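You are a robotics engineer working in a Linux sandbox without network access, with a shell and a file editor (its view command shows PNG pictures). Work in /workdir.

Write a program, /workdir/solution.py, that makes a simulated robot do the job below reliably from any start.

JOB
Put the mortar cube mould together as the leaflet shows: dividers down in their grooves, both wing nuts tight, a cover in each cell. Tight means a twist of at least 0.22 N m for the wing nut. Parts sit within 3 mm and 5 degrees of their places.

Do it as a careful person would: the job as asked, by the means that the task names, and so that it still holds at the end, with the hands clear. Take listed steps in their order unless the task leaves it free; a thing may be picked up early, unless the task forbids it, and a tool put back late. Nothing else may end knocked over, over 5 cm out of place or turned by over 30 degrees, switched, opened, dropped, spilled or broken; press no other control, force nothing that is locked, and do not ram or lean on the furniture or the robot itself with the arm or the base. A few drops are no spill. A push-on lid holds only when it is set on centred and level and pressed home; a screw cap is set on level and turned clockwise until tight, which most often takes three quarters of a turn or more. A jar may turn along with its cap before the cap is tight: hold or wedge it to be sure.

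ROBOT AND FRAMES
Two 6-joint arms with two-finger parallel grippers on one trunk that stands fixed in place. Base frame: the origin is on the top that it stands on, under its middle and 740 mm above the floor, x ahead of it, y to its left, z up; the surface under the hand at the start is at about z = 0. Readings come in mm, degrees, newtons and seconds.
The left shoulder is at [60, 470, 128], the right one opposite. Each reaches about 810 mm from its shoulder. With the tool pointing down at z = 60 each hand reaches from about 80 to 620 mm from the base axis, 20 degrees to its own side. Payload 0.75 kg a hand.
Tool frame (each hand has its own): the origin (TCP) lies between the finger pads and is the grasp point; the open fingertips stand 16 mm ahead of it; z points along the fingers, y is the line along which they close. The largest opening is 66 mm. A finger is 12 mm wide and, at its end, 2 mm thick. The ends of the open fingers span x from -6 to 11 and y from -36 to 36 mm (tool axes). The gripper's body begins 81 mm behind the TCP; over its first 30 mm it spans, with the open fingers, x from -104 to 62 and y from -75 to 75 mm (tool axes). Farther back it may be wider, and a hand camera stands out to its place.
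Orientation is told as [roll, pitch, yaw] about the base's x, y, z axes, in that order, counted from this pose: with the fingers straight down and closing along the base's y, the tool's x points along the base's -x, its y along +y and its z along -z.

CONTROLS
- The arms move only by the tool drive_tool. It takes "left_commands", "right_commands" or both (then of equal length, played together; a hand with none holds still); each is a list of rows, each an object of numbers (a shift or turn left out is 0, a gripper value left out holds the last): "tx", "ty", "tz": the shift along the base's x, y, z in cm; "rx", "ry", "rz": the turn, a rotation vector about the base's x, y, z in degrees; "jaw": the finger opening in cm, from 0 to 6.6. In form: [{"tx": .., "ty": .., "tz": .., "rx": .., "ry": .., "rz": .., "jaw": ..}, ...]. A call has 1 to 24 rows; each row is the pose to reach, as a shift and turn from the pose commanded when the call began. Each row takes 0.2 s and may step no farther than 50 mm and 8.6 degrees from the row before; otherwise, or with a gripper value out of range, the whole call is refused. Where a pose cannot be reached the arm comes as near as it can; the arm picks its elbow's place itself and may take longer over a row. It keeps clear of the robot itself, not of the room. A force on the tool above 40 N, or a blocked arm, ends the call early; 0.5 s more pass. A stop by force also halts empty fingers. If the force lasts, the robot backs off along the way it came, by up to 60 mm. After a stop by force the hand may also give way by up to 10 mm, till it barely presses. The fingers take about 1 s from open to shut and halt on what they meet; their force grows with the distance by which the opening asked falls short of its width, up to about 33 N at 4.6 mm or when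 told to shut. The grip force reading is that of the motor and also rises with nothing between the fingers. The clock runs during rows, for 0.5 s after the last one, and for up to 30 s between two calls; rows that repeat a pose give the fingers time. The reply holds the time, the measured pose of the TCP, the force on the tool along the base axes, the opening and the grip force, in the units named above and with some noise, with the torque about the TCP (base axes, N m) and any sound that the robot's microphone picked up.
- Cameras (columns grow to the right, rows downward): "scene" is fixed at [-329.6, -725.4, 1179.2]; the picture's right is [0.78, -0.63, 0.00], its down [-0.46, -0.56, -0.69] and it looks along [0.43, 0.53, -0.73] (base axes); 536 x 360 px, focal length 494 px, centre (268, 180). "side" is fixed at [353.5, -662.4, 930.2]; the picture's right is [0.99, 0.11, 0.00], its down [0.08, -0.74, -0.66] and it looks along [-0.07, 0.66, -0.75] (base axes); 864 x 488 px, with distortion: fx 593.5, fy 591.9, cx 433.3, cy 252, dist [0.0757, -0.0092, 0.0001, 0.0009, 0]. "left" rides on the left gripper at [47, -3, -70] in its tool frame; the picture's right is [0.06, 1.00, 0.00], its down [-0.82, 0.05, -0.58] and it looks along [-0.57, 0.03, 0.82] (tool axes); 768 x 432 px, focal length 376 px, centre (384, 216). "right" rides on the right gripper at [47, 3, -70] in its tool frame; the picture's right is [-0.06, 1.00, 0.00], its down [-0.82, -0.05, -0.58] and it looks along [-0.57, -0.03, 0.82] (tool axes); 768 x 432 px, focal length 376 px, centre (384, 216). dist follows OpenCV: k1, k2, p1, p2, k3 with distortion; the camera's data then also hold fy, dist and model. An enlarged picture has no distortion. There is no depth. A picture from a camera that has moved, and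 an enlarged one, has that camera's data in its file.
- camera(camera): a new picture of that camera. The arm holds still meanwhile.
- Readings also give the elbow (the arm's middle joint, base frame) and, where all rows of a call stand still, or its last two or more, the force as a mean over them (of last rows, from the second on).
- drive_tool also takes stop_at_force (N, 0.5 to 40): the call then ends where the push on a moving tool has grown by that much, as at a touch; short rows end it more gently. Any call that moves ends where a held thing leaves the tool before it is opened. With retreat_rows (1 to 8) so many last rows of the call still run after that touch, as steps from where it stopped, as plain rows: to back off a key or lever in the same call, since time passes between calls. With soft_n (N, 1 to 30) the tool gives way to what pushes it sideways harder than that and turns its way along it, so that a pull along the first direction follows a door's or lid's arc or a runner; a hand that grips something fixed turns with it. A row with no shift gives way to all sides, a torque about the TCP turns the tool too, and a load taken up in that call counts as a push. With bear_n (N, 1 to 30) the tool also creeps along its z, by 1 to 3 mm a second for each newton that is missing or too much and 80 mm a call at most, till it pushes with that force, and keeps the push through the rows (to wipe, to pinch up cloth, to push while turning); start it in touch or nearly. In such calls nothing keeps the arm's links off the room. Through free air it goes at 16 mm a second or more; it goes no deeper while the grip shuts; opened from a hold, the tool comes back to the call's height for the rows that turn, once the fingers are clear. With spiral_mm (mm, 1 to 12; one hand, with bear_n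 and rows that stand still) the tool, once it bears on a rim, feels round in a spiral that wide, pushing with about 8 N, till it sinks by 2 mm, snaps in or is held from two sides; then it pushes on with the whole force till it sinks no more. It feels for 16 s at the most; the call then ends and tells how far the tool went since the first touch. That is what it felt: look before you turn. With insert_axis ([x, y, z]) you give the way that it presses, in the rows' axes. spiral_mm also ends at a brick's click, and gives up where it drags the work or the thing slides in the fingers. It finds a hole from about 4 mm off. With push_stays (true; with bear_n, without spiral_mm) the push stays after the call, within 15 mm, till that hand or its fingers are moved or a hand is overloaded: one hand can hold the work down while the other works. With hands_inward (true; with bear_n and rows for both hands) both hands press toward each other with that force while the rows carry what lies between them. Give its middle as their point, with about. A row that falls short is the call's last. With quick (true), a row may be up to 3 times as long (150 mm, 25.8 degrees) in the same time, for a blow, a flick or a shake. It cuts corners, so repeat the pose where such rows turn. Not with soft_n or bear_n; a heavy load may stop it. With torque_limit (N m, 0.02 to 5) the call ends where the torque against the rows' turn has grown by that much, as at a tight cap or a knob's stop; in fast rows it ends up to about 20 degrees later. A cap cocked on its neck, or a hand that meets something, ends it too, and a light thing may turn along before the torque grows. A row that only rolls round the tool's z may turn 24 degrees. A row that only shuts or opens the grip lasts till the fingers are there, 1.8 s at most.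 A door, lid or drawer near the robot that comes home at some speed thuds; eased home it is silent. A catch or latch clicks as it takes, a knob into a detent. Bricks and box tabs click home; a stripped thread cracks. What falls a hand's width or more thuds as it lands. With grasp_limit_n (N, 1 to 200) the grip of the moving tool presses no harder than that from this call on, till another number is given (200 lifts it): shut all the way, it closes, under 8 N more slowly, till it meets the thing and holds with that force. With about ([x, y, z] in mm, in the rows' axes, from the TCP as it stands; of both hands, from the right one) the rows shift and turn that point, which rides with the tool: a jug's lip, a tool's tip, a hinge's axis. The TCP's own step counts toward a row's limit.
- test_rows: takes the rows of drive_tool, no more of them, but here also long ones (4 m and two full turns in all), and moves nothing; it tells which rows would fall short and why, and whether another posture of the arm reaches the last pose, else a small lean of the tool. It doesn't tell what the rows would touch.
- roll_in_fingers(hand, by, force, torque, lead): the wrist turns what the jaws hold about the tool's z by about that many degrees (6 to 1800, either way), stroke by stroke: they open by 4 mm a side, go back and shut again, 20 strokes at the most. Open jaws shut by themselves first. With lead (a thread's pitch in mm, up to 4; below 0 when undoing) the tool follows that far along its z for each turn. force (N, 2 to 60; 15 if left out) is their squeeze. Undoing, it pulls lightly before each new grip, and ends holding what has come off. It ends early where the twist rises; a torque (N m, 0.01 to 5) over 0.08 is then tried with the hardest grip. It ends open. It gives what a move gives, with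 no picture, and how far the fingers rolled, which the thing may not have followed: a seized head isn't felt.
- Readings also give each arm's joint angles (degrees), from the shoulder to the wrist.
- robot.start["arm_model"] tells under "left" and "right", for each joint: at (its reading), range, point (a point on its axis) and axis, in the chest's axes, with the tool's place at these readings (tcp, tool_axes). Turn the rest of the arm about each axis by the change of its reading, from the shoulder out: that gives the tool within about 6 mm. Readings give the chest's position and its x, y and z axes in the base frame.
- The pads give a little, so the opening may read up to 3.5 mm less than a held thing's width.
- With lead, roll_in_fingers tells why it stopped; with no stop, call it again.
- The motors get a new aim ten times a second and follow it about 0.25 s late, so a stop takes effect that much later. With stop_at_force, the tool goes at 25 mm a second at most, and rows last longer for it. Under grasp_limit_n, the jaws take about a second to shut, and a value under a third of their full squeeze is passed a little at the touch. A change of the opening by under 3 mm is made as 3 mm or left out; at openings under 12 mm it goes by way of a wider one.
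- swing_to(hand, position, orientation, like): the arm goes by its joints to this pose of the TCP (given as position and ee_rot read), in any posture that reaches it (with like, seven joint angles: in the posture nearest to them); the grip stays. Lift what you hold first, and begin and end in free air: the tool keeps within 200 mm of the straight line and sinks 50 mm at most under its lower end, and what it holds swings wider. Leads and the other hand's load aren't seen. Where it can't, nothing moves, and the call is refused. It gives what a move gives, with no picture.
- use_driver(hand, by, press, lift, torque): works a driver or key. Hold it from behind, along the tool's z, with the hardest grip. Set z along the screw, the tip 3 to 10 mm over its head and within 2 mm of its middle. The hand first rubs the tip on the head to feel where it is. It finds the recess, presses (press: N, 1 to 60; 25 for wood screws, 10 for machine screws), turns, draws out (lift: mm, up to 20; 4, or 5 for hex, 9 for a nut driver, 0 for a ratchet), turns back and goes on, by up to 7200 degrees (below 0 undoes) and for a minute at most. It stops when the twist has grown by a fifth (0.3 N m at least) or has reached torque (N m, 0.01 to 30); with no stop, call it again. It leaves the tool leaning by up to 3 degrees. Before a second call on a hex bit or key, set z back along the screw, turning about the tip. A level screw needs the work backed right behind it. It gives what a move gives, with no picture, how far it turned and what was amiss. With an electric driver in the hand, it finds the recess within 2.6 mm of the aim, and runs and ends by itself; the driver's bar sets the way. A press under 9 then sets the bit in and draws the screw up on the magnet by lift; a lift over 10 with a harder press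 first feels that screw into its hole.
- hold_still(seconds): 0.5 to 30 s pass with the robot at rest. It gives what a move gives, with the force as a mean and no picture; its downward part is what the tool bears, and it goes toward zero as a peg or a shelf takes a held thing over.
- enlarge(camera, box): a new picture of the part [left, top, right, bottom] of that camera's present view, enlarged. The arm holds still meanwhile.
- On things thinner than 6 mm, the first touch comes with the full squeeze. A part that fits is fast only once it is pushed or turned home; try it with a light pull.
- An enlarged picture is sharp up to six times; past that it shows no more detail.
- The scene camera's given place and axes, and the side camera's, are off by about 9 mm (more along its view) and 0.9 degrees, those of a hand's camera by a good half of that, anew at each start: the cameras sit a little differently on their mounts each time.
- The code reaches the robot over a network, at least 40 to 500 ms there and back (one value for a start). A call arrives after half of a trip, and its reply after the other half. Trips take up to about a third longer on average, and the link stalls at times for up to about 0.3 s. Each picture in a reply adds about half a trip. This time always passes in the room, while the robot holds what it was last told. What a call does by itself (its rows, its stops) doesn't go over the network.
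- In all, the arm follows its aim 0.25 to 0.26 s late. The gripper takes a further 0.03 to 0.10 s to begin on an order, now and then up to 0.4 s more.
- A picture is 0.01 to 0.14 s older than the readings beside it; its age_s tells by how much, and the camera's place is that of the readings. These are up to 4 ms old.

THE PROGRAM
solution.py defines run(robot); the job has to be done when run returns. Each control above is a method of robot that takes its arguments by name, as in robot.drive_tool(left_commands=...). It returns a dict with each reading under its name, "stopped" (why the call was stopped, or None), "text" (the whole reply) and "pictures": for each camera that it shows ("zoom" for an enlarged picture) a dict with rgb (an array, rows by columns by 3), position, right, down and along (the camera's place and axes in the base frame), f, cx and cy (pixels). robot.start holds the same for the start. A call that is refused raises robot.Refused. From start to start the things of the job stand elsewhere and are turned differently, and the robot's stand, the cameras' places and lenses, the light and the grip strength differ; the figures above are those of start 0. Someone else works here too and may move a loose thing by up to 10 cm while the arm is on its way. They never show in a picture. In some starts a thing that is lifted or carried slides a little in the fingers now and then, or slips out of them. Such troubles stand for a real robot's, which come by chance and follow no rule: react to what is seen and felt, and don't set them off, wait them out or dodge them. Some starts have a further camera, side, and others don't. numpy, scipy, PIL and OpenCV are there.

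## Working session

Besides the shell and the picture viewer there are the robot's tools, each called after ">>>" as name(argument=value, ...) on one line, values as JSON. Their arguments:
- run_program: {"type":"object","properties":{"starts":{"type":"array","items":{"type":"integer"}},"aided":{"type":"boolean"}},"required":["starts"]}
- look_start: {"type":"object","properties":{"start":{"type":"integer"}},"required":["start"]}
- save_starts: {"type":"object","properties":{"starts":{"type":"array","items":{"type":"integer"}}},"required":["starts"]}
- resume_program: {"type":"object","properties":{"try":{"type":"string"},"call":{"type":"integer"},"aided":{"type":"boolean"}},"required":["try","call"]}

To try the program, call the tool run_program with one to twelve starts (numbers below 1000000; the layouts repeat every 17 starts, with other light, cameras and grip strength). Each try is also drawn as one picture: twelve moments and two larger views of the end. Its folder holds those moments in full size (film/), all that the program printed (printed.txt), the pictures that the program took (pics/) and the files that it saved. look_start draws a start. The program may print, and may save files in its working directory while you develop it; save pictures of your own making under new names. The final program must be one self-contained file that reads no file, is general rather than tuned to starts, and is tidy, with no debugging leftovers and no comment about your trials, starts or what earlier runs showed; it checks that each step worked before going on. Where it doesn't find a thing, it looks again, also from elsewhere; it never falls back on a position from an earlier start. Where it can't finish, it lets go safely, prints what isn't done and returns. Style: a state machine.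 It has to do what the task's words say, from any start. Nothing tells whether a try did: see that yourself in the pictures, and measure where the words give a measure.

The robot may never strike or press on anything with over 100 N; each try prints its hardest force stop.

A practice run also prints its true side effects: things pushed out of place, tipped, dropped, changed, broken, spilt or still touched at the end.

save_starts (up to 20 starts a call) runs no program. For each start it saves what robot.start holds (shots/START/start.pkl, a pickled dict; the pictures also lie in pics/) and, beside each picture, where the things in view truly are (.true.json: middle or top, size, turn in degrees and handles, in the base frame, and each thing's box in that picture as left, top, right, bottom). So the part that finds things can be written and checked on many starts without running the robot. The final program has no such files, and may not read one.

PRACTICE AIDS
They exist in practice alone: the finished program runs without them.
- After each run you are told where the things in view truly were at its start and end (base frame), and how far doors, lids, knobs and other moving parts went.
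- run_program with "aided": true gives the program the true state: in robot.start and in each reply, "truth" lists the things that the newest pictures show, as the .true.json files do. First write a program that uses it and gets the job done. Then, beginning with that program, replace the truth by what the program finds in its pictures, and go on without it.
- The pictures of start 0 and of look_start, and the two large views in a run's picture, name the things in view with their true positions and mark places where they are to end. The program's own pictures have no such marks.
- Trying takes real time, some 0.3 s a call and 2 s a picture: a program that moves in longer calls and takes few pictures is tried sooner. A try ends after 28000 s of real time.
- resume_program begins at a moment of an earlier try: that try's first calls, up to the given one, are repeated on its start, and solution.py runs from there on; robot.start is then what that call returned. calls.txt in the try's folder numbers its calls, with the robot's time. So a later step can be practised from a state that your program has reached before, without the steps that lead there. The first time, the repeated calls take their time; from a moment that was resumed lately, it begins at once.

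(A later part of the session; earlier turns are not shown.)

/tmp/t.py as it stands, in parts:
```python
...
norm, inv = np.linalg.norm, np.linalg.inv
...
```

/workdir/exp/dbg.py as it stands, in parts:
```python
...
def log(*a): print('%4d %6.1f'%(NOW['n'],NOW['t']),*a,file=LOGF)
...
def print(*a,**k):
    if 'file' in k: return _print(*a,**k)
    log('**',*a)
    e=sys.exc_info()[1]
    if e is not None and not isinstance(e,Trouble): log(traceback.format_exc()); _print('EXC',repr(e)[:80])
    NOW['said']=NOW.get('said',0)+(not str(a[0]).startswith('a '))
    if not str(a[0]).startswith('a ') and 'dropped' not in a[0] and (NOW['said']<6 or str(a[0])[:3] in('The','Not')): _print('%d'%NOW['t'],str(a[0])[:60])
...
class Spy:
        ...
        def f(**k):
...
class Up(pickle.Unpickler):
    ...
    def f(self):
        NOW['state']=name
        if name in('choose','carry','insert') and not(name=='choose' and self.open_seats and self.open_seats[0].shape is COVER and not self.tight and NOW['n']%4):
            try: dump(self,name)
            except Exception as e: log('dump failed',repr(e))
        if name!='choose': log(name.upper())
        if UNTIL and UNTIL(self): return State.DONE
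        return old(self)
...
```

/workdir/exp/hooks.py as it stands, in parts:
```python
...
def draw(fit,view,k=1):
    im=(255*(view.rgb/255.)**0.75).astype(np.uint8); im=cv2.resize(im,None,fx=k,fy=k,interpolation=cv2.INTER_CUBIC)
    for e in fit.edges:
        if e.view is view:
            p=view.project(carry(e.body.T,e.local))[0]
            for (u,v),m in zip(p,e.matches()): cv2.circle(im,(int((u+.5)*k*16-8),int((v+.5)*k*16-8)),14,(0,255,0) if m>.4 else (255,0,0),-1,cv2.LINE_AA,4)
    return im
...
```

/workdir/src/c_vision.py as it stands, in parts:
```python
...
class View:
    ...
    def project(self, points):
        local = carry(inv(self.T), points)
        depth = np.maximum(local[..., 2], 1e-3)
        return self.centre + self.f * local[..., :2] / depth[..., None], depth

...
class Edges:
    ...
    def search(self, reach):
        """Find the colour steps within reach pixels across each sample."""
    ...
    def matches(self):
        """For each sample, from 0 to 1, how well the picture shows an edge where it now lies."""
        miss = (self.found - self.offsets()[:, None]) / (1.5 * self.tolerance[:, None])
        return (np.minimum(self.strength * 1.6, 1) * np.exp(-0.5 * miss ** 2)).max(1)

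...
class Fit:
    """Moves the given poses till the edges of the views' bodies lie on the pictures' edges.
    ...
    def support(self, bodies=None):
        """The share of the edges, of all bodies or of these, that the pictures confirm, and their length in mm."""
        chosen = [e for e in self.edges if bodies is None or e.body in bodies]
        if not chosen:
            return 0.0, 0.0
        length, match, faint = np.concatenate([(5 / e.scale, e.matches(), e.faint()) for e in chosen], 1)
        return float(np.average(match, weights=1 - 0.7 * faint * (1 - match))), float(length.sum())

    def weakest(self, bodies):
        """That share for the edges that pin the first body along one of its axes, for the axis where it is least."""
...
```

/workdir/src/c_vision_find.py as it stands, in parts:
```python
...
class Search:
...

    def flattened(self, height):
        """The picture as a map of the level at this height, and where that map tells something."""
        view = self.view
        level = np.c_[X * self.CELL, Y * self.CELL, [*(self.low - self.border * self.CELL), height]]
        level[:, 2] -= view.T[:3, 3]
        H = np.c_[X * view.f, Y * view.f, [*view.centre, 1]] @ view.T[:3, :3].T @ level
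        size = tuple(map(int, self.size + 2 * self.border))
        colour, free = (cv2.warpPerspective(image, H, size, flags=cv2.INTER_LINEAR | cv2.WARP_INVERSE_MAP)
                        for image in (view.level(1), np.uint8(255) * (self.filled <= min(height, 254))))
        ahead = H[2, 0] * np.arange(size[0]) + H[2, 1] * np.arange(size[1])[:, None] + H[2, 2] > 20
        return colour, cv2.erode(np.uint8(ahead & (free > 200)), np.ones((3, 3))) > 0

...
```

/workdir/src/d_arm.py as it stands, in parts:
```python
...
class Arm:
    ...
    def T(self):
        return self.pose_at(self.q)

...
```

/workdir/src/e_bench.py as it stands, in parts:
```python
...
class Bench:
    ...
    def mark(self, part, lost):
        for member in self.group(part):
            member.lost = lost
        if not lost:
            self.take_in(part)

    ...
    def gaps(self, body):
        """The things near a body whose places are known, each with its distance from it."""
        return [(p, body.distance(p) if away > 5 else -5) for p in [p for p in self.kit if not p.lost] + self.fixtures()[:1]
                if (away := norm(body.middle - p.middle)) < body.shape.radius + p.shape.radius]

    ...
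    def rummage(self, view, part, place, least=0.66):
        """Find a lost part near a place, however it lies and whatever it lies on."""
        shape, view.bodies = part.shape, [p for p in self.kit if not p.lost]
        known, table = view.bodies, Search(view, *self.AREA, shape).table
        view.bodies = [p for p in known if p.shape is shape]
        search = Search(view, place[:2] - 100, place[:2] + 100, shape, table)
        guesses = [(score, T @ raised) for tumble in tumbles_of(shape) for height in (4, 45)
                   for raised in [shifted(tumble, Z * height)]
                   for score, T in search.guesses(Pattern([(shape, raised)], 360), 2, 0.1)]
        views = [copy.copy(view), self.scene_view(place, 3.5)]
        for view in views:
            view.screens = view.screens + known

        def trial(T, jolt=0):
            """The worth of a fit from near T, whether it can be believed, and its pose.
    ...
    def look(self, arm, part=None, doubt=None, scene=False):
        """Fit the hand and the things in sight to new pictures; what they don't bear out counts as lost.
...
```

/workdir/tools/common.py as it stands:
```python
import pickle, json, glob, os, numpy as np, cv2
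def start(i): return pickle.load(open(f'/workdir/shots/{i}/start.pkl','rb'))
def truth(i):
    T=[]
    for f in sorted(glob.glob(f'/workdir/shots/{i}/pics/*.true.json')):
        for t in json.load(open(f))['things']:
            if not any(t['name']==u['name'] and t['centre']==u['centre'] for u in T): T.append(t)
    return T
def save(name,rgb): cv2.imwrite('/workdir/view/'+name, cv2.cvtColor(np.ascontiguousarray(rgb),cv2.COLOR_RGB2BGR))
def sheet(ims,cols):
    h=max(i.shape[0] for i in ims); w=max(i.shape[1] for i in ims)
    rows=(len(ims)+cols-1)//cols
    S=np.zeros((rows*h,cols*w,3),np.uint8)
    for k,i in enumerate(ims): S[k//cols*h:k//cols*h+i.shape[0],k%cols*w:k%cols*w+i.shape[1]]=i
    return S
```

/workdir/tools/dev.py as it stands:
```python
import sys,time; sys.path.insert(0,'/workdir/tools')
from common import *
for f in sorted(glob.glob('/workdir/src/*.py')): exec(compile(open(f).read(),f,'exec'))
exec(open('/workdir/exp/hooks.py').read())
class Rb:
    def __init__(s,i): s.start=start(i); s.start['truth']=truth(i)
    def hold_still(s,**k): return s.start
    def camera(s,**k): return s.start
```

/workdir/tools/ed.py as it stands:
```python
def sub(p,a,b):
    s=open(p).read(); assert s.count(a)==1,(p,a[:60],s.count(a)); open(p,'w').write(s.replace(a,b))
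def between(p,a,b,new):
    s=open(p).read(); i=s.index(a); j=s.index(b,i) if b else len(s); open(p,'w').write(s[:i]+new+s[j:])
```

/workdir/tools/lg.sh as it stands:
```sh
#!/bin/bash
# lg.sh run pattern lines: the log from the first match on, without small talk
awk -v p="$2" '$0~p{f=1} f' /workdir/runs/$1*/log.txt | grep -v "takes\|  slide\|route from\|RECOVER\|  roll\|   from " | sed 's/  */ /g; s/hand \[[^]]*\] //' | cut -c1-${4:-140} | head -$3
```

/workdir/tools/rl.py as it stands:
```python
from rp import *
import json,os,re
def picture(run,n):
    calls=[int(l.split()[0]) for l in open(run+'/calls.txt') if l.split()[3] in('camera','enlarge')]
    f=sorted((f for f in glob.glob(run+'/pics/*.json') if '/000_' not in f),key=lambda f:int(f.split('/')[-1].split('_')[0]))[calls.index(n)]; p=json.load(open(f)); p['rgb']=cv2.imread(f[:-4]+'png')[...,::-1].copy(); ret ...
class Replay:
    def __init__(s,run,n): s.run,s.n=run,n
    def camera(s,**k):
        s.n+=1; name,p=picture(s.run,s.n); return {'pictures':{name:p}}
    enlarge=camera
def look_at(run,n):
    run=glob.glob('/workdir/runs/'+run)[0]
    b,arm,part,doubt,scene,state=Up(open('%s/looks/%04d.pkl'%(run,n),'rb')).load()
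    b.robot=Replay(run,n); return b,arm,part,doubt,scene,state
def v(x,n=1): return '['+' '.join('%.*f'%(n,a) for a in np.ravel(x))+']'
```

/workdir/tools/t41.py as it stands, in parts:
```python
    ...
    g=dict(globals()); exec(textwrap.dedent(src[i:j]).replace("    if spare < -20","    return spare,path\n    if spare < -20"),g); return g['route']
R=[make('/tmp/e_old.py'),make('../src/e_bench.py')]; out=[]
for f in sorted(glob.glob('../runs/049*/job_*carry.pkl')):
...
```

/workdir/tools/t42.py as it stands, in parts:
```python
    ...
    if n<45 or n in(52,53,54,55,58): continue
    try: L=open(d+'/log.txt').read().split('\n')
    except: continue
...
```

```bash
cd /workdir/tools && export OMP_NUM_THREADS=1 && cat rp.py | head -20; cat > t45.py <<'E'
# rummage regression: t45.py tag half [filter]
from rl import *
ev=[]
for d in sorted(glob.glob('/workdir/runs/05[0-9]*')+glob.glob('/workdir/runs/0[6-9]*')):
    if not os.path.exists(d+'/log.txt') or not os.path.exists(d+'/looks') or 'resum' in d: continue
    L=[l for l in open(d+'/log.txt') if '  rummage' in l][:4]; looks=sorted(int(f[:4]) for f in os.listdir(d+'/looks') if f.endswith('pkl'))
    for l in L:
        m=re.match(r'\s*(\d+)\s+\S+\s+rummage (.*?) \[(.*?)\] (none|\[.*?\])',l); n=int(m[1])
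        ev.append((os.path.basename(d),max(k for k in looks if k<n),m[2],np.array(m[3].split(),float),m[4]))
if len(sys.argv)>3: ev=[e for e in ev if re.search(sys.argv[3],e[0]+e[2])]
out=open('/tmp/rum_%s_%s.txt'%(sys.argv[1],sys.argv[2]),'w',buffering=1)
for run,n,name,place,was in ev[int(sys.argv[2])::2]:
    try:
        b,arm,part,doubt,scene,state=look_at(run,n)
        p=part if part and part.shape.name==name else [p for p in b.kit if p.lost and p.shape.name==name][0]
        view=b.look(arm,part,doubt,scene); b.mark(p,True); t0=time.time(); Fit.random=np.random.default_rng(0); b.rummage(view,p,place)
        print(run,n,name,'was',was,'now','none' if p.lost else v(p.middle,0)+v(p.T[2,:3],1),'%.0fs'%(time.time()-t0),file=out)
    except Exception as e: print(run,n,name,'ERR',repr(e)[:50],file=out)
E
(python t45.py a 0 & python t45.py a 1; wait); sort /tmp/rum_a_*.txt
```

```text
from dev import *
import pickle
class Up(pickle.Unpickler):
    def persistent_load(s,k): return None if k=='robot' else np.zeros(k[1],np.uint8) if isinstance(k,tuple) else globals()[k]
    def find_class(s,m,n): return globals()[n] if n in globals() and 'numpy' not in m else super().find_class(m,n)
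def load(p): return Up(open(sorted(glob.glob('/workdir/runs/'+p))[-1],'rb')).load()
050_start171 113 wall was [373 105 21] now [373 105 21][-0.0 1.0 0.0] 25s
050_start171 552 spacer was none now [350 32 20][0.0 0.9 0.4] 2s
050_start171 715 wing nut was [300 -103 12] now [301 -102 12][0.0 0.0 1.0] 7s
050_start171 779 wing nut was [366 -37 35] now [365 -39 32][0.8 -0.6 0.1] 9s
051_start170 468 spacer was [211 -16 16] now [212 -10 12][-0.8 0.5 0.3] 2s
051_start170 794 wing nut was [193 18 8] now [193 18 8][0.0 0.9 -0.5] 8s
051_start172 662 wing nut was [243 139 9] now [243 139 9][0.3 1.0 0.0] 8s
051_start173 104 wall was [311 209 22] now [311 209 22][0.0 -1.0 -0.0] 23s
051_start175 111 wall was [485 163 7] now [485 162 7][0.0 1.0 0.0] 20s
051_start175 469 collar was [419 -65 10] now [419 -65 10][-0.0 0.0 -1.0] 20s
051_start177 399 collar was none now [205 -13 10][0.0 0.0 -1.0] 26s
051_start177 406 collar was none now [204 -13 11][0.0 -0.0 -1.0] 33s
051_start177 414 collar was [205 -13 11] now [205 -13 11][-0.0 0.0 -1.0] 32s
051_start178 114 wall was [436 320 7] now [436 320 7][0.0 -1.0 0.0] 26s
051_start178 652 spacer was [273 245 24] now [273 245 24][-0.0 -0.0 1.0] 2s
051_start181 429 collar was [271 26 46] now [271 26 46][0.2 0.8 0.6] 28s
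051_start181 545 spacer was none now [364 174 24][-0.0 0.9 0.4] 2s
051_start181 549 spacer was none now [294 213 -1][-0.5 0.5 0.7] 2s
051_start181 554 spacer was none now [317 239 16][-0.9 0.4 0.2] 2s
051_start182 1098 cover was none now [351 53 71][0.6 0.7 0.1] 7s
051_start182 1102 cover was none now [352 53 70][0.6 0.7 0.1] 10s
051_start182 1109 cover was none now [352 53 70][0.7 0.7 0.1] 9s
051_start182 1256 cover was none now [351 52 71][-0.8 0.6 0.1] 9s
051_start184 136 wall ERR FileNotFoundError(2, 'No such file or directory')
051_start184 143 wall ERR FileNotFoundError(2, 'No such file or directory')
051_start184 151 wall ERR FileNotFoundError(2, 'No such file or directory')
056_start187 102 wall was [523 294 7] now [523 294 7][0.0 -1.0 0.0] 23s
056_start187 130 wall was [447 104 7] now [447 104 7][0.0 1.0 0.0] 27s
056_start187 171 wall was none now none 25s
056_start187 210 wall was none now none 27s
057_start192 608 wing nut was [131 144 9] now [131 144 9][0.3 1.0 0.0] 9s
061_start198 199 divider was none now [256 450 2][-0.0 -1.0 -0.0] 7s
061_start203 658 wing nut was [305 -184 9] now [305 -184 9][0.3 -1.0 0.0] 10s
061_start205 112 wall was [413 107 39] now [413 107 39][-0.0 0.0 1.0] 27s
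061_start206 626 wing nut was [209 118 9] now [209 118 9][0.3 1.0 0.0] 8s
061_start206 654 wing nut was [252 -28 12] now [251 -28 12][0.0 0.0 1.0] 9s
061_start209 514 wing nut was [251 -9 4] now [251 -10 8][0.0 0.9 -0.5] 8s
062_start211 107 wall was [360 238 16] now [360 238 16][0.0 -0.9 -0.4] 26s
062_start211 258 divider was none now none 8s
062_start211 262 divider was none now [369 346 17][-0.4 -0.8 -0.3] 8s
062_start211 267 divider was none now none 7s
062_start213 127 wall was [383 217 12] now [383 217 12][0.0 -1.0 0.2] 25s
062_start213 284 divider was none now none 8s
062_start213 311 divider was none now none 7s
062_start213 315 divider was [321 276 14] now [322 276 14][-1.0 0.0 0.0] 8s
062_start215 104 wall was [353 114 39] now [353 114 39][-0.0 0.0 1.0] 25s
062_start215 208 divider was none now [246 389 52][0.0 -1.0 0.0] 8s
062_start215 241 divider was [330 159 7] now none 7s
062_start215 247 divider was none now none 7s
062_start217 106 wall was [361 81 28] now [361 81 28][0.1 1.0 0.1] 24s
062_start217 215 wall was [148 -76 49] now [148 -76 49][0.2 -0.0 1.0] 25s
062_start217 280 wall was none now none 21s
062_start217 296 wall was [155 -61 25] now [155 -62 25][0.0 0.0 1.0] 23s
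063_start219 377 divider was none now none 7s
063_start219 381 divider was none now none 8s
063_start219 386 divider was none now none 7s
063_start219 498 divider was none now none 7s
```

```bash
cd /workdir/tools && export OMP_NUM_THREADS=1 && cat dev.py | head -20 && python - <<'E'
from ed import *
sub('../src/c_vision_find.py','''    def flattened(self, height):''','''    def discount(self, bodies):
        """Count those edges of known bodies that the picture confirms as unseen: they speak for nothing else."""
        self.view.bodies = bodies
        for edges in Fit([self.view], [], 1, 2).edges:
            for pixel in edges.pixels[edges.matches() > 0.5].round():
                cv2.circle(self.filled, tuple(map(int, pixel)), 1, 255, -1)

    def flattened(self, height):''')
sub('../src/e_bench.py','''        guesses = [(score, T @ raised) for tumble''','''        search.discount([p for p in known if p.shape is not shape])
        guesses = [(score, T @ raised) for tumble''')
E
sed -i 's/^G=\[/search.discount([q for q in known if q.shape is not shape])\nG=[/' t44.py; python t44.py 063_start219 377 | head -12;  (python t45.py b 0 divider & python t45.py b 1 divider; wait); sort /tmp/rum_b_*.txt
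```

```text
import sys,time; sys.path.insert(0,'/workdir/tools')
from common import *
for f in sorted(glob.glob('/workdir/src/*.py')): exec(compile(open(f).read(),f,'exec'))
exec(open('/workdir/exp/hooks.py').read())
class Rb:
    def __init__(s,i): s.start=start(i); s.start['truth']=truth(i)
    def hold_still(s,**k): return s.start
    def camera(s,**k): return s.start
108 [311.2 386.5 7.8]
0 0.79 [303 414 7] [1.00 0.00 0.00]
1 0.78 [303 414 7] [1.00 0.00 0.00]
2 0.77 [297 414 26] [0.85 0.35 0.38]
3 0.77 [301 414 16] [0.92 0.00 0.38]
4 0.77 [301 414 17] [0.92 -0.38 0.00]
5 0.76 [299 414 17] [0.92 0.38 0.00]
6 0.76 [297 414 26] [0.71 -0.71 0.00]
7 0.75 [297 414 26] [0.71 0.71 0.00]
8 0.75 [297 412 34] [0.65 -0.65 0.38]
9 0.75 [295 390 40] [0.35 0.61 0.71]
10 0.72 [299 414 16] [0.92 0.00 0.38]
061_start198 199 divider was none now none 8s
062_start211 258 divider was none now [332 323 50][0.0 0.8 0.6] 8s
062_start211 262 divider was none now [365 348 22][0.4 -0.8 0.5] 7s
062_start211 267 divider was none now [332 323 50][0.0 0.8 0.6] 8s
062_start213 284 divider was none now none 7s
062_start213 311 divider was none now none 7s
062_start213 315 divider was [321 276 14] now [322 276 11][-1.0 -0.1 0.1] 7s
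062_start215 208 divider was none now [322 398 3][1.0 0.0 0.0] 7s
062_start215 241 divider was [330 159 7] now [328 161 16][1.0 0.0 0.1] 7s
062_start215 247 divider was none now none 7s
063_start219 377 divider was none now [300 413 19][-1.0 -0.0 0.0] 6s
063_start219 381 divider was none now [300 414 18][-1.0 0.0 -0.0] 7s
063_start219 386 divider was none now [300 414 19][-1.0 0.0 0.0] 7s
063_start219 498 divider was none now [300 414 19][-1.0 0.0 -0.0] 6s
```

```bash
cd /workdir/tools && export OMP_NUM_THREADS=1 && cat > t46.py <<'E'
# t46.py run:n ... : shows the hand view and scene view with the best rummage trial
from rl import *
from common import sheet
ims=[]
for a in sys.argv[1:]:
    run,n=a.split(':'); n=int(n); d=glob.glob('/workdir/runs/'+run)[0]
    m=[m for l in open(d+'/log.txt') if (m:=re.match(r'\s*(\d+)\s+\S+\s+rummage (.*?) \[(.*?)\]',l)) and int(m[1])>n][0]; name,place=m[2],np.array(m[3].split(),float)
    b,arm,part,doubt,scene,state=look_at(run,n); p=part if part and part.shape.name==name else [p for p in b.kit if p.lost and p.shape.name==name][0]
    view=b.look(arm,part,doubt,scene); b.mark(p,True)
    _f=Fit.__init__; R=[]
    def f(self,views,poses,*a,**k):
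        B=views[0].bodies[0] if poses else None; _f(self,views,poses,*a,**k)
        if poses: R.append((self,views,B,self.support(),self.weakest([B]),len(R)))
    Fit.__init__=f; Fit.random=np.random.default_rng(0); b.rummage(view,p,place); Fit.__init__=_f; print(a,state,p.shape.name,'from',v(place,0),'lost',p.lost,v(p.middle),v(p.T[2,:3],2))
    R.sort(key=lambda r:-(r[3][0]-.5)*r[3][1])
    for fit,views,B,s,w,k in R[:2]: print('  #%d'%k,v(B.middle,0),v(B.T[2,:3],2),v([*s,w],2),[(q.shape.name,round(float(g),1)) for q,g in b.gaps(B) if g<5])
    fit,views,B=R[0][:3]
    for x in views:
        im=draw(fit,x)[...,::-1]; c=x.project(B.middle)[0]; h,w=im.shape[:2]; u,t=int(np.clip(c[0],190,w-190)),int(np.clip(c[1],130,h-130)); ims.append(im[t-130:t+130,u-190:u+190])
cv2.imwrite('../view/a.png',sheet(ims,4))
E
python t46.py 062_start211:258 062_start211:262 062_start213:284 062_start213:311 062_start215:241 062_start215:247 061_start198:199 062_start215:208
```

```text
062_start211:258 seek divider from [368 246 150] lost False [332.4 322.5 50.2] [0.01 0.81 0.59]
  #46 [332 323 50] [0.01 0.81 0.59] [0.89 493.75 0.87] [('rack', 0.5), ('divider', -1.5), ('divider', -5.0)]
  #25 [332 323 50] [0.01 0.81 0.59] [0.89 493.61 0.87] [('rack', 0.5), ('divider', -1.5), ('divider', -5.0)]
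062_start211:262 seek divider from [368 246 150] lost True [5368.5 245.9 150.1] [0.02 0.01 1.00]
  #48 [334 325 48] [0.03 0.81 0.59] [0.92 236.67 0.91] [('rack', -1.7), ('divider', -2.7)]
  #31 [334 325 48] [0.03 0.81 0.59] [0.92 235.55 0.91] [('rack', -1.7), ('divider', -2.7)]
062_start213:284 seek divider from [374 163 167] lost True [5373.7 162.6 166.9] [0.08 0.18 0.98]
  #44 [362 276 19] [0.86 0.46 0.23] [0.60 505.95 0.47] [('cover', 3.8)]
  #52 [361 276 19] [0.86 0.46 0.22] [0.60 501.79 0.48] [('cover', 3.7)]
062_start213:311 seek divider from [371 259 158] lost True [5370.9 259.1 158.4] [-0.03 0.24 0.97]
  #54 [338 301 12] [0.04 0.55 0.83] [0.48 486.33 0.23] [('divider', -2.8)]
  #51 [338 301 12] [0.04 0.55 0.83] [0.48 486.47 0.24] [('divider', -2.7)]
062_start215:241 seek divider from [330 142 124] lost False [328.5 161.0 16.1] [1.00 0.00 0.03]
  #25 [331 161 8] [0.86 0.09 0.50] [0.78 341.48 0.65] [('plate', -6.9), ('wall', -0.6), ('divider', -2.7)]
  #50 [328 161 16] [1.00 0.00 0.03] [0.86 255.52 0.86] [('plate', -1.7), ('wall', -0.4), ('wall', 0.2), ('divider', -5.0)]
062_start215:247 seek divider from [330 159 7] lost True [330.4 159.3 6.7] [-0.95 0.24 0.19]
  #26 [326 164 15] [1.00 -0.03 -0.05] [0.78 239.62 0.67] [('plate', -4.0), ('wall', -2.9), ('wall', -0.8)]
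  #45 [326 164 15] [1.00 -0.01 0.05] [0.77 246.88 0.68] [('plate', -3.0), ('wall', -2.6), ('wall', -0.9)]
061_start198:199 seek divider from [298 457 136] lost True [5297.7 456.8 135.6] [-0.12 -0.06 0.99]
  #47 [254 454 30] [0.13 -0.01 0.99] [0.88 357.87 0.86] [('rack', -1.4), ('divider', -5.0)]
  #41 [254 455 30] [0.16 -0.01 0.99] [0.89 353.93 0.86] [('rack', -0.8), ('divider', -5.0)]
062_start215:208 seek divider from [310 405 139] lost False [321.9 397.8 2.9] [1.00 0.00 0.00]
  #46 [322 398 3] [1.00 -0.01 -0.00] [0.85 600.19 0.79] [('rack', 0.1), ('divider', -5.0)]
  #36 [322 398 3] [1.00 -0.01 -0.02] [0.83 623.82 0.77] [('rack', 0.2), ('divider', -5.0)]
```

View /workdir/view/a.png

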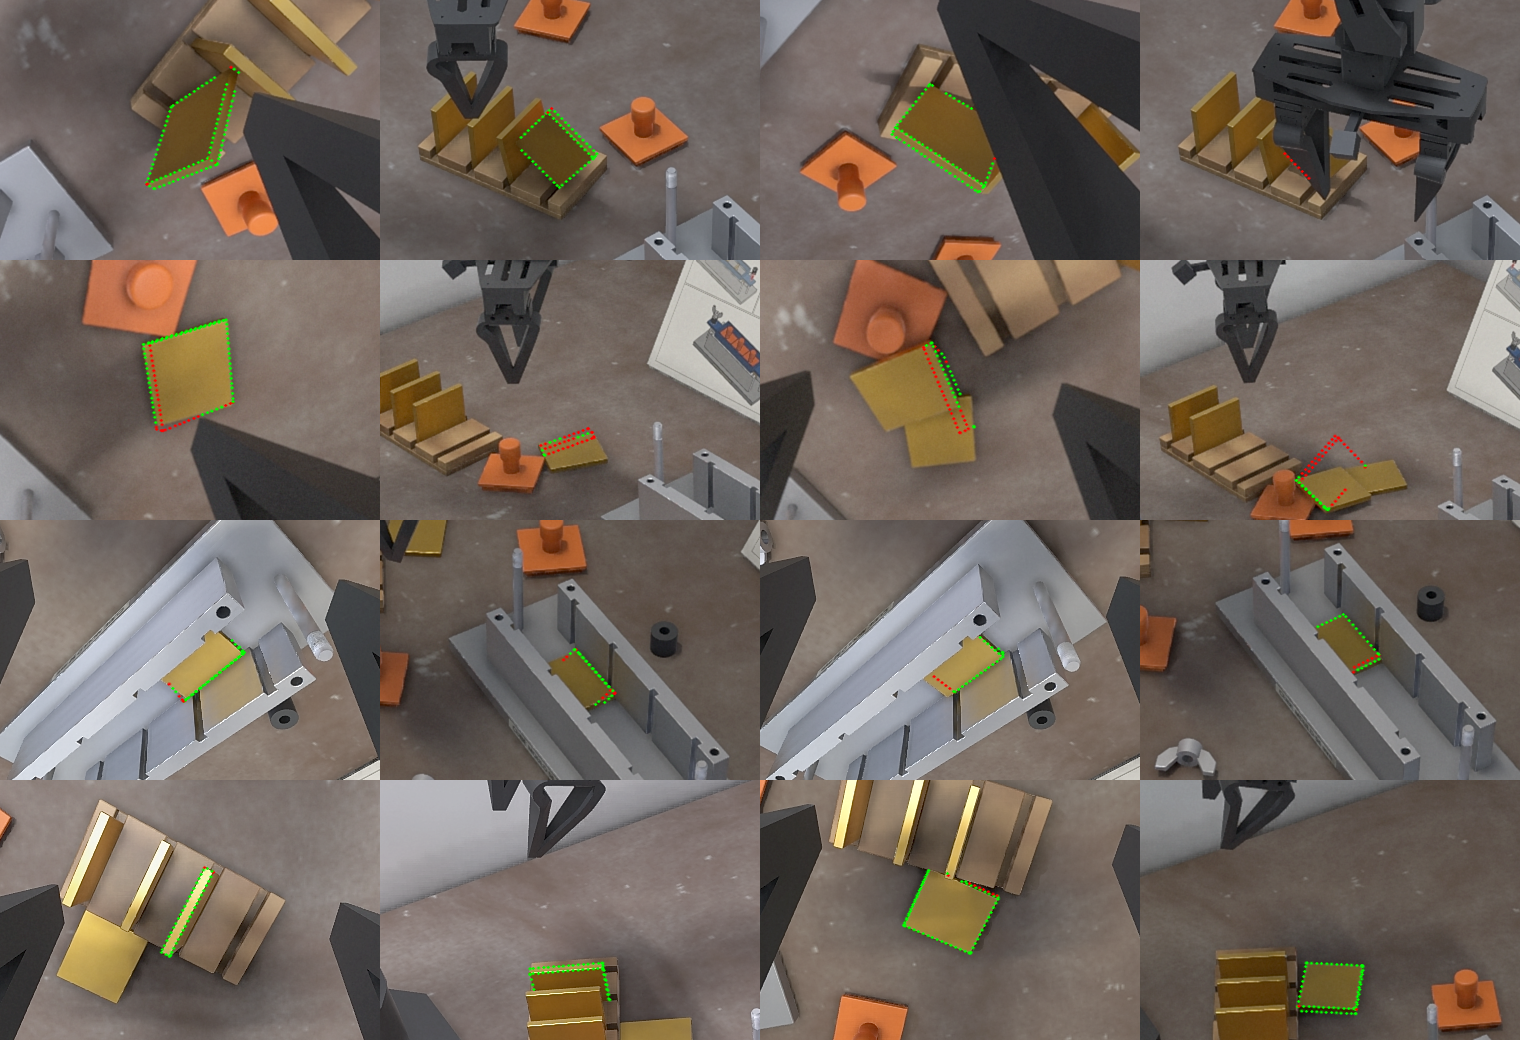

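```bash
cd /workdir/tools && export OMP_NUM_THREADS=1 && (python t45.py b 0 'wall|nut|spacer|collar|cover' & python t45.py b 1 'wall|nut|spacer|collar|cover'; wait); cat > cmp.py <<'E'
import sys,glob,re,numpy as np
def rd(t):
    D={}
    for f in glob.glob('/tmp/rum_%s_*.txt'%t):
        for l in open(f):
            if ' now ' in l: D[l.split(' was')[0]]=l.split(' now ')[1].strip()
    return D
A,B=rd(sys.argv[1]),rd(sys.argv[2]); same=0
for k in sorted(B):
    a,b=A.get(k,'none'),B[k]; p=[np.array(re.findall(r'-?\d+',x.split(']')[0]),float) if x[0]=='[' else None for x in (a,b)]
    if (p[0] is None and p[1] is None) or (p[0] is not None and p[1] is not None and np.linalg.norm(p[0]-p[1])<3): same+=1
    else: print(k,'|',a,'|',b)
print(same,'same')
E
python cmp.py a b
```

```text
050_start171 552 spacer | [350 32 20][0.0 0.9 0.4] 2s | none 2s
050_start171 779 wing nut | [365 -39 32][0.8 -0.6 0.1] 9s | [359 -48 59][0.6 -0.8 0.0] 8s
051_start170 468 spacer | [212 -10 12][-0.8 0.5 0.3] 2s | [211 -6 9][-0.7 0.7 -0.0] 2s
051_start181 545 spacer | [364 174 24][-0.0 0.9 0.4] 2s | none 2s
051_start181 549 spacer | [294 213 -1][-0.5 0.5 0.7] 2s | [290 212 -0][-0.0 0.9 0.4] 2s
051_start181 554 spacer | [317 239 16][-0.9 0.4 0.2] 2s | none 2s
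051_start182 1109 cover | [352 53 70][0.7 0.7 0.1] 9s | none 9s
33 same
```

```bash
cd /workdir/tools && export OMP_NUM_THREADS=1 && python t46.py 050_start171:552 050_start171:779 051_start181:545 051_start181:549 051_start170:468 051_start182:1109
```

```text
050_start171:552 seek spacer from [370 -53 10] lost True [369.5 -52.6 10.0] [0.00 0.00 1.00]
  #9 [362 -73 73] [-0.05 0.81 0.58] [0.78 132.92 0.59] []
  #11 [348 -53 73] [0.14 0.69 0.71] [0.70 131.01 0.65] []
050_start171:779 seek wing nut from [386 -29 109] lost False [359.4 -48.0 58.8] [0.58 -0.81 0.02]
  #25 [366 -37 40] [-0.41 -0.90 0.13] [0.77 287.38 0.77] [('wing nut', 0.9)]
  #37 [369 -37 34] [0.39 -0.91 -0.12] [0.79 239.01 0.79] [('plate', -3.1), ('wing nut', 4.1)]
051_start181:545 seek spacer from [314 272 10] lost False [323.0 228.3 11.0] [-0.87 0.50 0.00]
  #41 [320 227 13] [0.34 -0.68 -0.65] [0.84 33.53 0.83] [('plate', -8.5), ('wall', 0.2), ('spacer', -5.0), ('divider', -2.1)]
  #25 [319 230 10] [0.77 0.12 -0.62] [0.69 58.47 0.63] [('plate', -7.0), ('wall', -0.1), ('spacer', -4.8), ('divider', -0.1)]
051_start181:549 seek spacer from [314 272 10] lost False [289.4 211.6 1.2] [-0.04 0.93 0.37]
  #2 [289 212 1] [-0.04 0.93 0.37] [0.89 38.37 0.84] [('plate', -7.1), ('wall', -1.0), ('spacer', -5.0)]
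  #50 [324 258 30] [-0.23 0.87 -0.43] [0.61 73.79 0.41] [('plate', -3.2)]
051_start170:468 seek spacer from [245 -12 10] lost False [211.1 -9.3 9.0] [-0.37 -0.86 0.36]
  #46 [211 0 2] [-0.76 0.61 0.22] [0.88 98.94 0.86] [('spacer', -8.7)]
  #51 [211 -9 9] [-0.37 -0.86 0.36] [0.74 147.49 0.71] [('spacer', -5.0)]
051_start182:1109 seek cover from [333 77 20] lost False [337.4 81.4 69.9] [-0.20 0.86 0.48]
  #28 [337 81 70] [-0.20 0.86 0.48] [0.86 217.74 0.79] [('collar', 3.5), ('cover', -5.0), ('wall', -0.7), ('wall', 0.9), ('divider', -2.2)]
  #41 [345 81 65] [-0.29 0.85 0.43] [0.84 227.80 0.75] [('collar', -1.6), ('cover', -7.7), ('wall', -3.3), ('divider', -4.8)]
```

View /workdir/view/a.png

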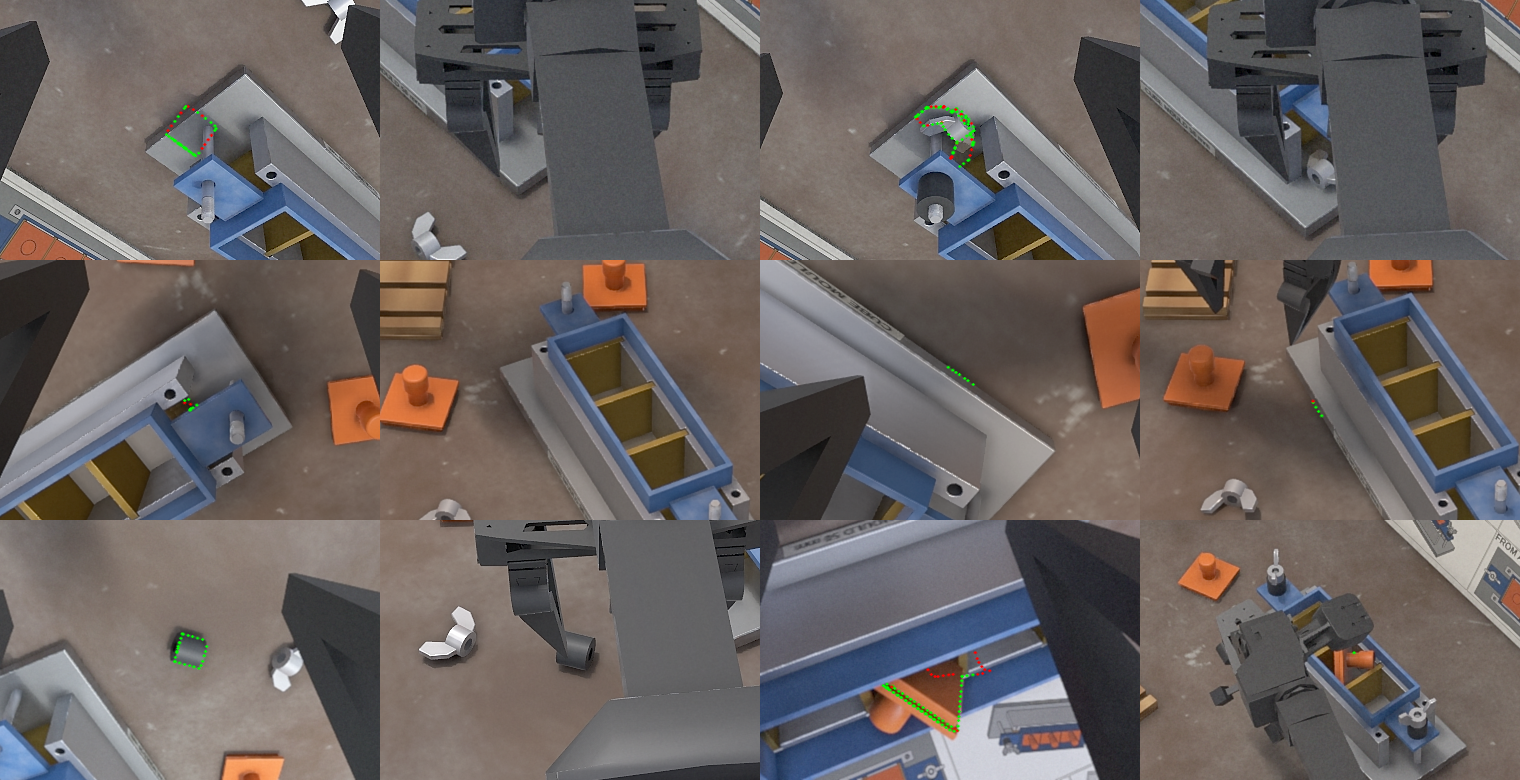

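```bash
cd /workdir && grep -n "radius" src/a_geometry.py; tools/lg.sh 062_start217 "rummage wall" 62 170 | grep -v "discover\|SEEK" | head -56; grep -n takes runs/062_start217/log.txt | head -12 | cut -c1-100
```

```text
93:        self.radius = norm(self.points - self.middle, axis=1).max()
100:        near = norm(ray * t[:, None] - to_middle, axis=1) < self.radius
190:        self.radius = norm(self.points - self.middle, axis=1).max()
219:        near = np.flatnonzero(norm(eye + ray * t[:, None] - self.middle, axis=1) < self.radius)
 108 215.5 rummage wall [338 110 189] [361 81 28] up [0.12 0.99 0.12] yaw 40 free True 35s 
 110 215.5 plan wall left at [346 100 25] -> SPOT [218 12 108] tilt 37/60 q3 92/86 cost 17.0 early 0 5.2s
 110 215.5 REACH
 113 282.6 look#20 x1 l sup [0.86 4676.19] 1.0s | wall [0.8 -0.5 -0.1 0.3 -0.0 -0.0] sup [0.92 648.72 0.90] gap 66.0 
 113 282.6 GRASP
 119 298.1 CARRY
 121 298.1 look#22 x1 l sup [0.85 4290.75] 1.0s | wall [-1.0 0.1 0.3 -0.1 0.3 -0.0] sup [0.92 556.99 0.85] gap 49.8 
 122 298.1 plan wall left at [348 101 53] -> SPOT [218 12 108] tilt 38/60 q3 90/86 cost 12.3 early 0 4.9s
 126 318.7 look#24 x1 l sup [0.87 6438.87] 1.0s | wall [-1.0 -0.0 2.2 -0.4 0.2 0.1] sup [0.89 1657.80 0.82] gap 49.8 
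 126 318.7 SET_DOWN
 128 326.9 RELEASE
 132 332.6 look#25 x1 l sup [0.82 997.30] 0.3s | wall [-1.3 -0.5 0.0 0.0 0.0 -1.8] sup [0.84 233.94 0.63] gap 65.7 
 135 339.3 plan wall right at [217 11 108] -> seat [341 38 14] tilt 60/30 q3 105/73 cost 4.9 early 0 0.1s
 135 339.3 REACH
 139 352.4 look#26 x1 r sup [0.79 2134.70] 0.5s | wall [0.6 0.5 0.0 0.0 0.0 2.0] sup [0.86 271.01 0.79] gap 30.0 
 139 352.4 GRASP
 144 364.1 CARRY
 146 364.1 look#28 x1 r sup [0.84 6861.40] 1.3s | wall [-0.7 0.1 0.1 0.0 -0.0 0.5] sup [0.84 1578.60 0.78] gap 13.5 
 147 364.1 plan wall right at [219 13 136] -> seat [341 38 14] tilt 60/30 q3 101/73 cost 1.5 early 0 0.0s
 152 381.9 look#30 x11 r sup [0.72 5526.93] 9.6s | wall [0.0 0.0 0.0 0.0 0.0 0.0] sup [0.30 801.86 0.27] gap 16.8 
 152 381.9 LOST wall [353 34 40] [0.30 801.86]
 152 381.9 ** carry: the wall is not seen in the hand
 155 411.1 CARRY
 157 411.1 look#32 x11 r sup [0.73 5685.84] 9.4s | wall [0.0 0.0 0.0 0.0 0.0 0.0] sup [0.26 794.17 0.22] gap 17.4 
 157 411.1 LOST wall [351 32 40] [0.26 794.17]
 157 411.1 ** carry: the wall is not seen in the hand
 160 435.1 CARRY
 162 435.1 look#34 x11 r sup [0.72 5792.09] 9.2s | wall [0.0 0.0 0.0 0.0 0.0 0.0] sup [0.25 810.70 0.23] gap 17.4 
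 162 435.1 LOST wall [349 32 42] [0.25 810.70]
 162 435.1 ** carry: the wall is not seen in the hand
 165 457.0 CARRY
 167 457.0 look#36 x11 r sup [0.71 5890.85] 9.8s | wall [0.0 0.0 0.0 0.0 0.0 0.0] sup [0.24 794.45 0.21] gap 17.4 
 167 457.0 LOST wall [347 32 49] [0.24 794.45]
 167 457.0 ** carry: the wall is not seen in the hand
 170 485.5 CARRY
 172 485.5 look#38 x11 r sup [0.70 5894.38] 9.5s | wall [0.0 0.0 0.0 0.0 0.0 0.0] sup [0.25 803.64 0.24] gap 17.4 
 172 485.5 LOST wall [346 32 54] [0.25 803.64]
 172 485.5 ** carry: the wall is not seen in the hand
 175 510.1 CARRY
 177 510.1 look#40 x11 r sup [0.68 5876.70] 9.9s | wall [0.0 0.0 0.0 0.0 0.0 0.0] sup [0.22 801.79 0.19] gap 17.4 
 177 510.1 LOST wall [342 32 55] [0.22 801.79]
 177 510.1 ** carry: the wall is not seen in the hand
 180 545.8 CARRY
 182 545.8 look#42 x11 r sup [0.66 5838.92] 10.3s | wall [0.0 0.0 0.0 0.0 0.0 0.0] sup [0.27 804.53 0.24] gap 17.4 
 182 545.8 LOST wall [340 28 67] [0.27 804.53]
 182 545.8 ** carry: the wall is not seen in the hand
 185 581.9 CARRY
 187 581.9 look#44 x8 r sup [0.74 4898.20] 7.1s | wall [-22.9 -1.5 -12.1 -0.6 40.5 -0.9] sup [0.54 388.76 0.46] gap 17.4 
 188 581.9 plan wall right at [342 25 103] -> SPOT [225 -190 108] tilt 14/19 q3 11/101 cost 0.8 early 0 2.4s
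 189 612.5 STOP drive_tool stopped in row 5 (right hand): the force on the tool passed its limit at 40 N (the readings are from after the stop); the commanded pose is now
 189 612.5 ** carry: the right hand was stopped: stopped in row 5 (right hand): the force on the tool passed its limit at 40 N (the readings are from after the stop); the
 192 617.5 CARRY
 194 617.5 look#46 x11 r sup [0.71 4536.58] 8.6s | wall [-2.2 1.6 2.3 -2.4 -0.2 0.2] sup [0.46 402.41 0.39] gap 15.6 
 195 617.5 plan wall right at [341 17 108] -> SPOT [225 -190 108] tilt 17/20 q3 11/102 cost 0.8 early 0 2.3s
 196 651.5 STOP drive_tool stopped in row 20 (right hand): the force on the tool passed its limit at 40 N (the readings are from after the stop); the commanded pose is no
 196 651.5 ** carry: the right hand was stopped: stopped in row 20 (right hand): the force on the tool passed its limit at 40 N (the readings are from after the stop); th
22:  84  167.4   takes False [ 150.  -137.8  -14.    -0.    -0.  -178.1]
23:  84  167.4   takes False [-133.9 -173.8  -14.     0.     0.    -2.1]
24:  84  167.4   takes False [-150.    73.8  -14.     0.     0.     1.9]
25:  84  167.4   takes False [133.9 109.8 -14.    0.    0.  177.9]
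40: 108  215.5   takes False [ 62.   -0.7  10.8  75.4 -38.5 -32.8]
41: 108  215.5   takes False [-134.1 -174.2  -14.     0.     0.    -2.2]
42: 108  215.5   takes False [-62.  -63.3  10.8  46.9  91.9 109.1]
43: 108  215.5   takes False [134.1 110.2 -14.    0.    0.  177.8]
55: 132  332.6   takes False [ -34.9  121.2   94.   109.2   31.3 -109.2]
56: 132  332.6   takes False [-134.  -173.9  -14.     0.     0.    -2.3]
57: 132  332.6   takes False [  34.9 -185.2   94.   -25.1   87.4   25.1]
58: 132  332.6   takes False [134.  109.9 -14.    0.    0.  177.7]
```

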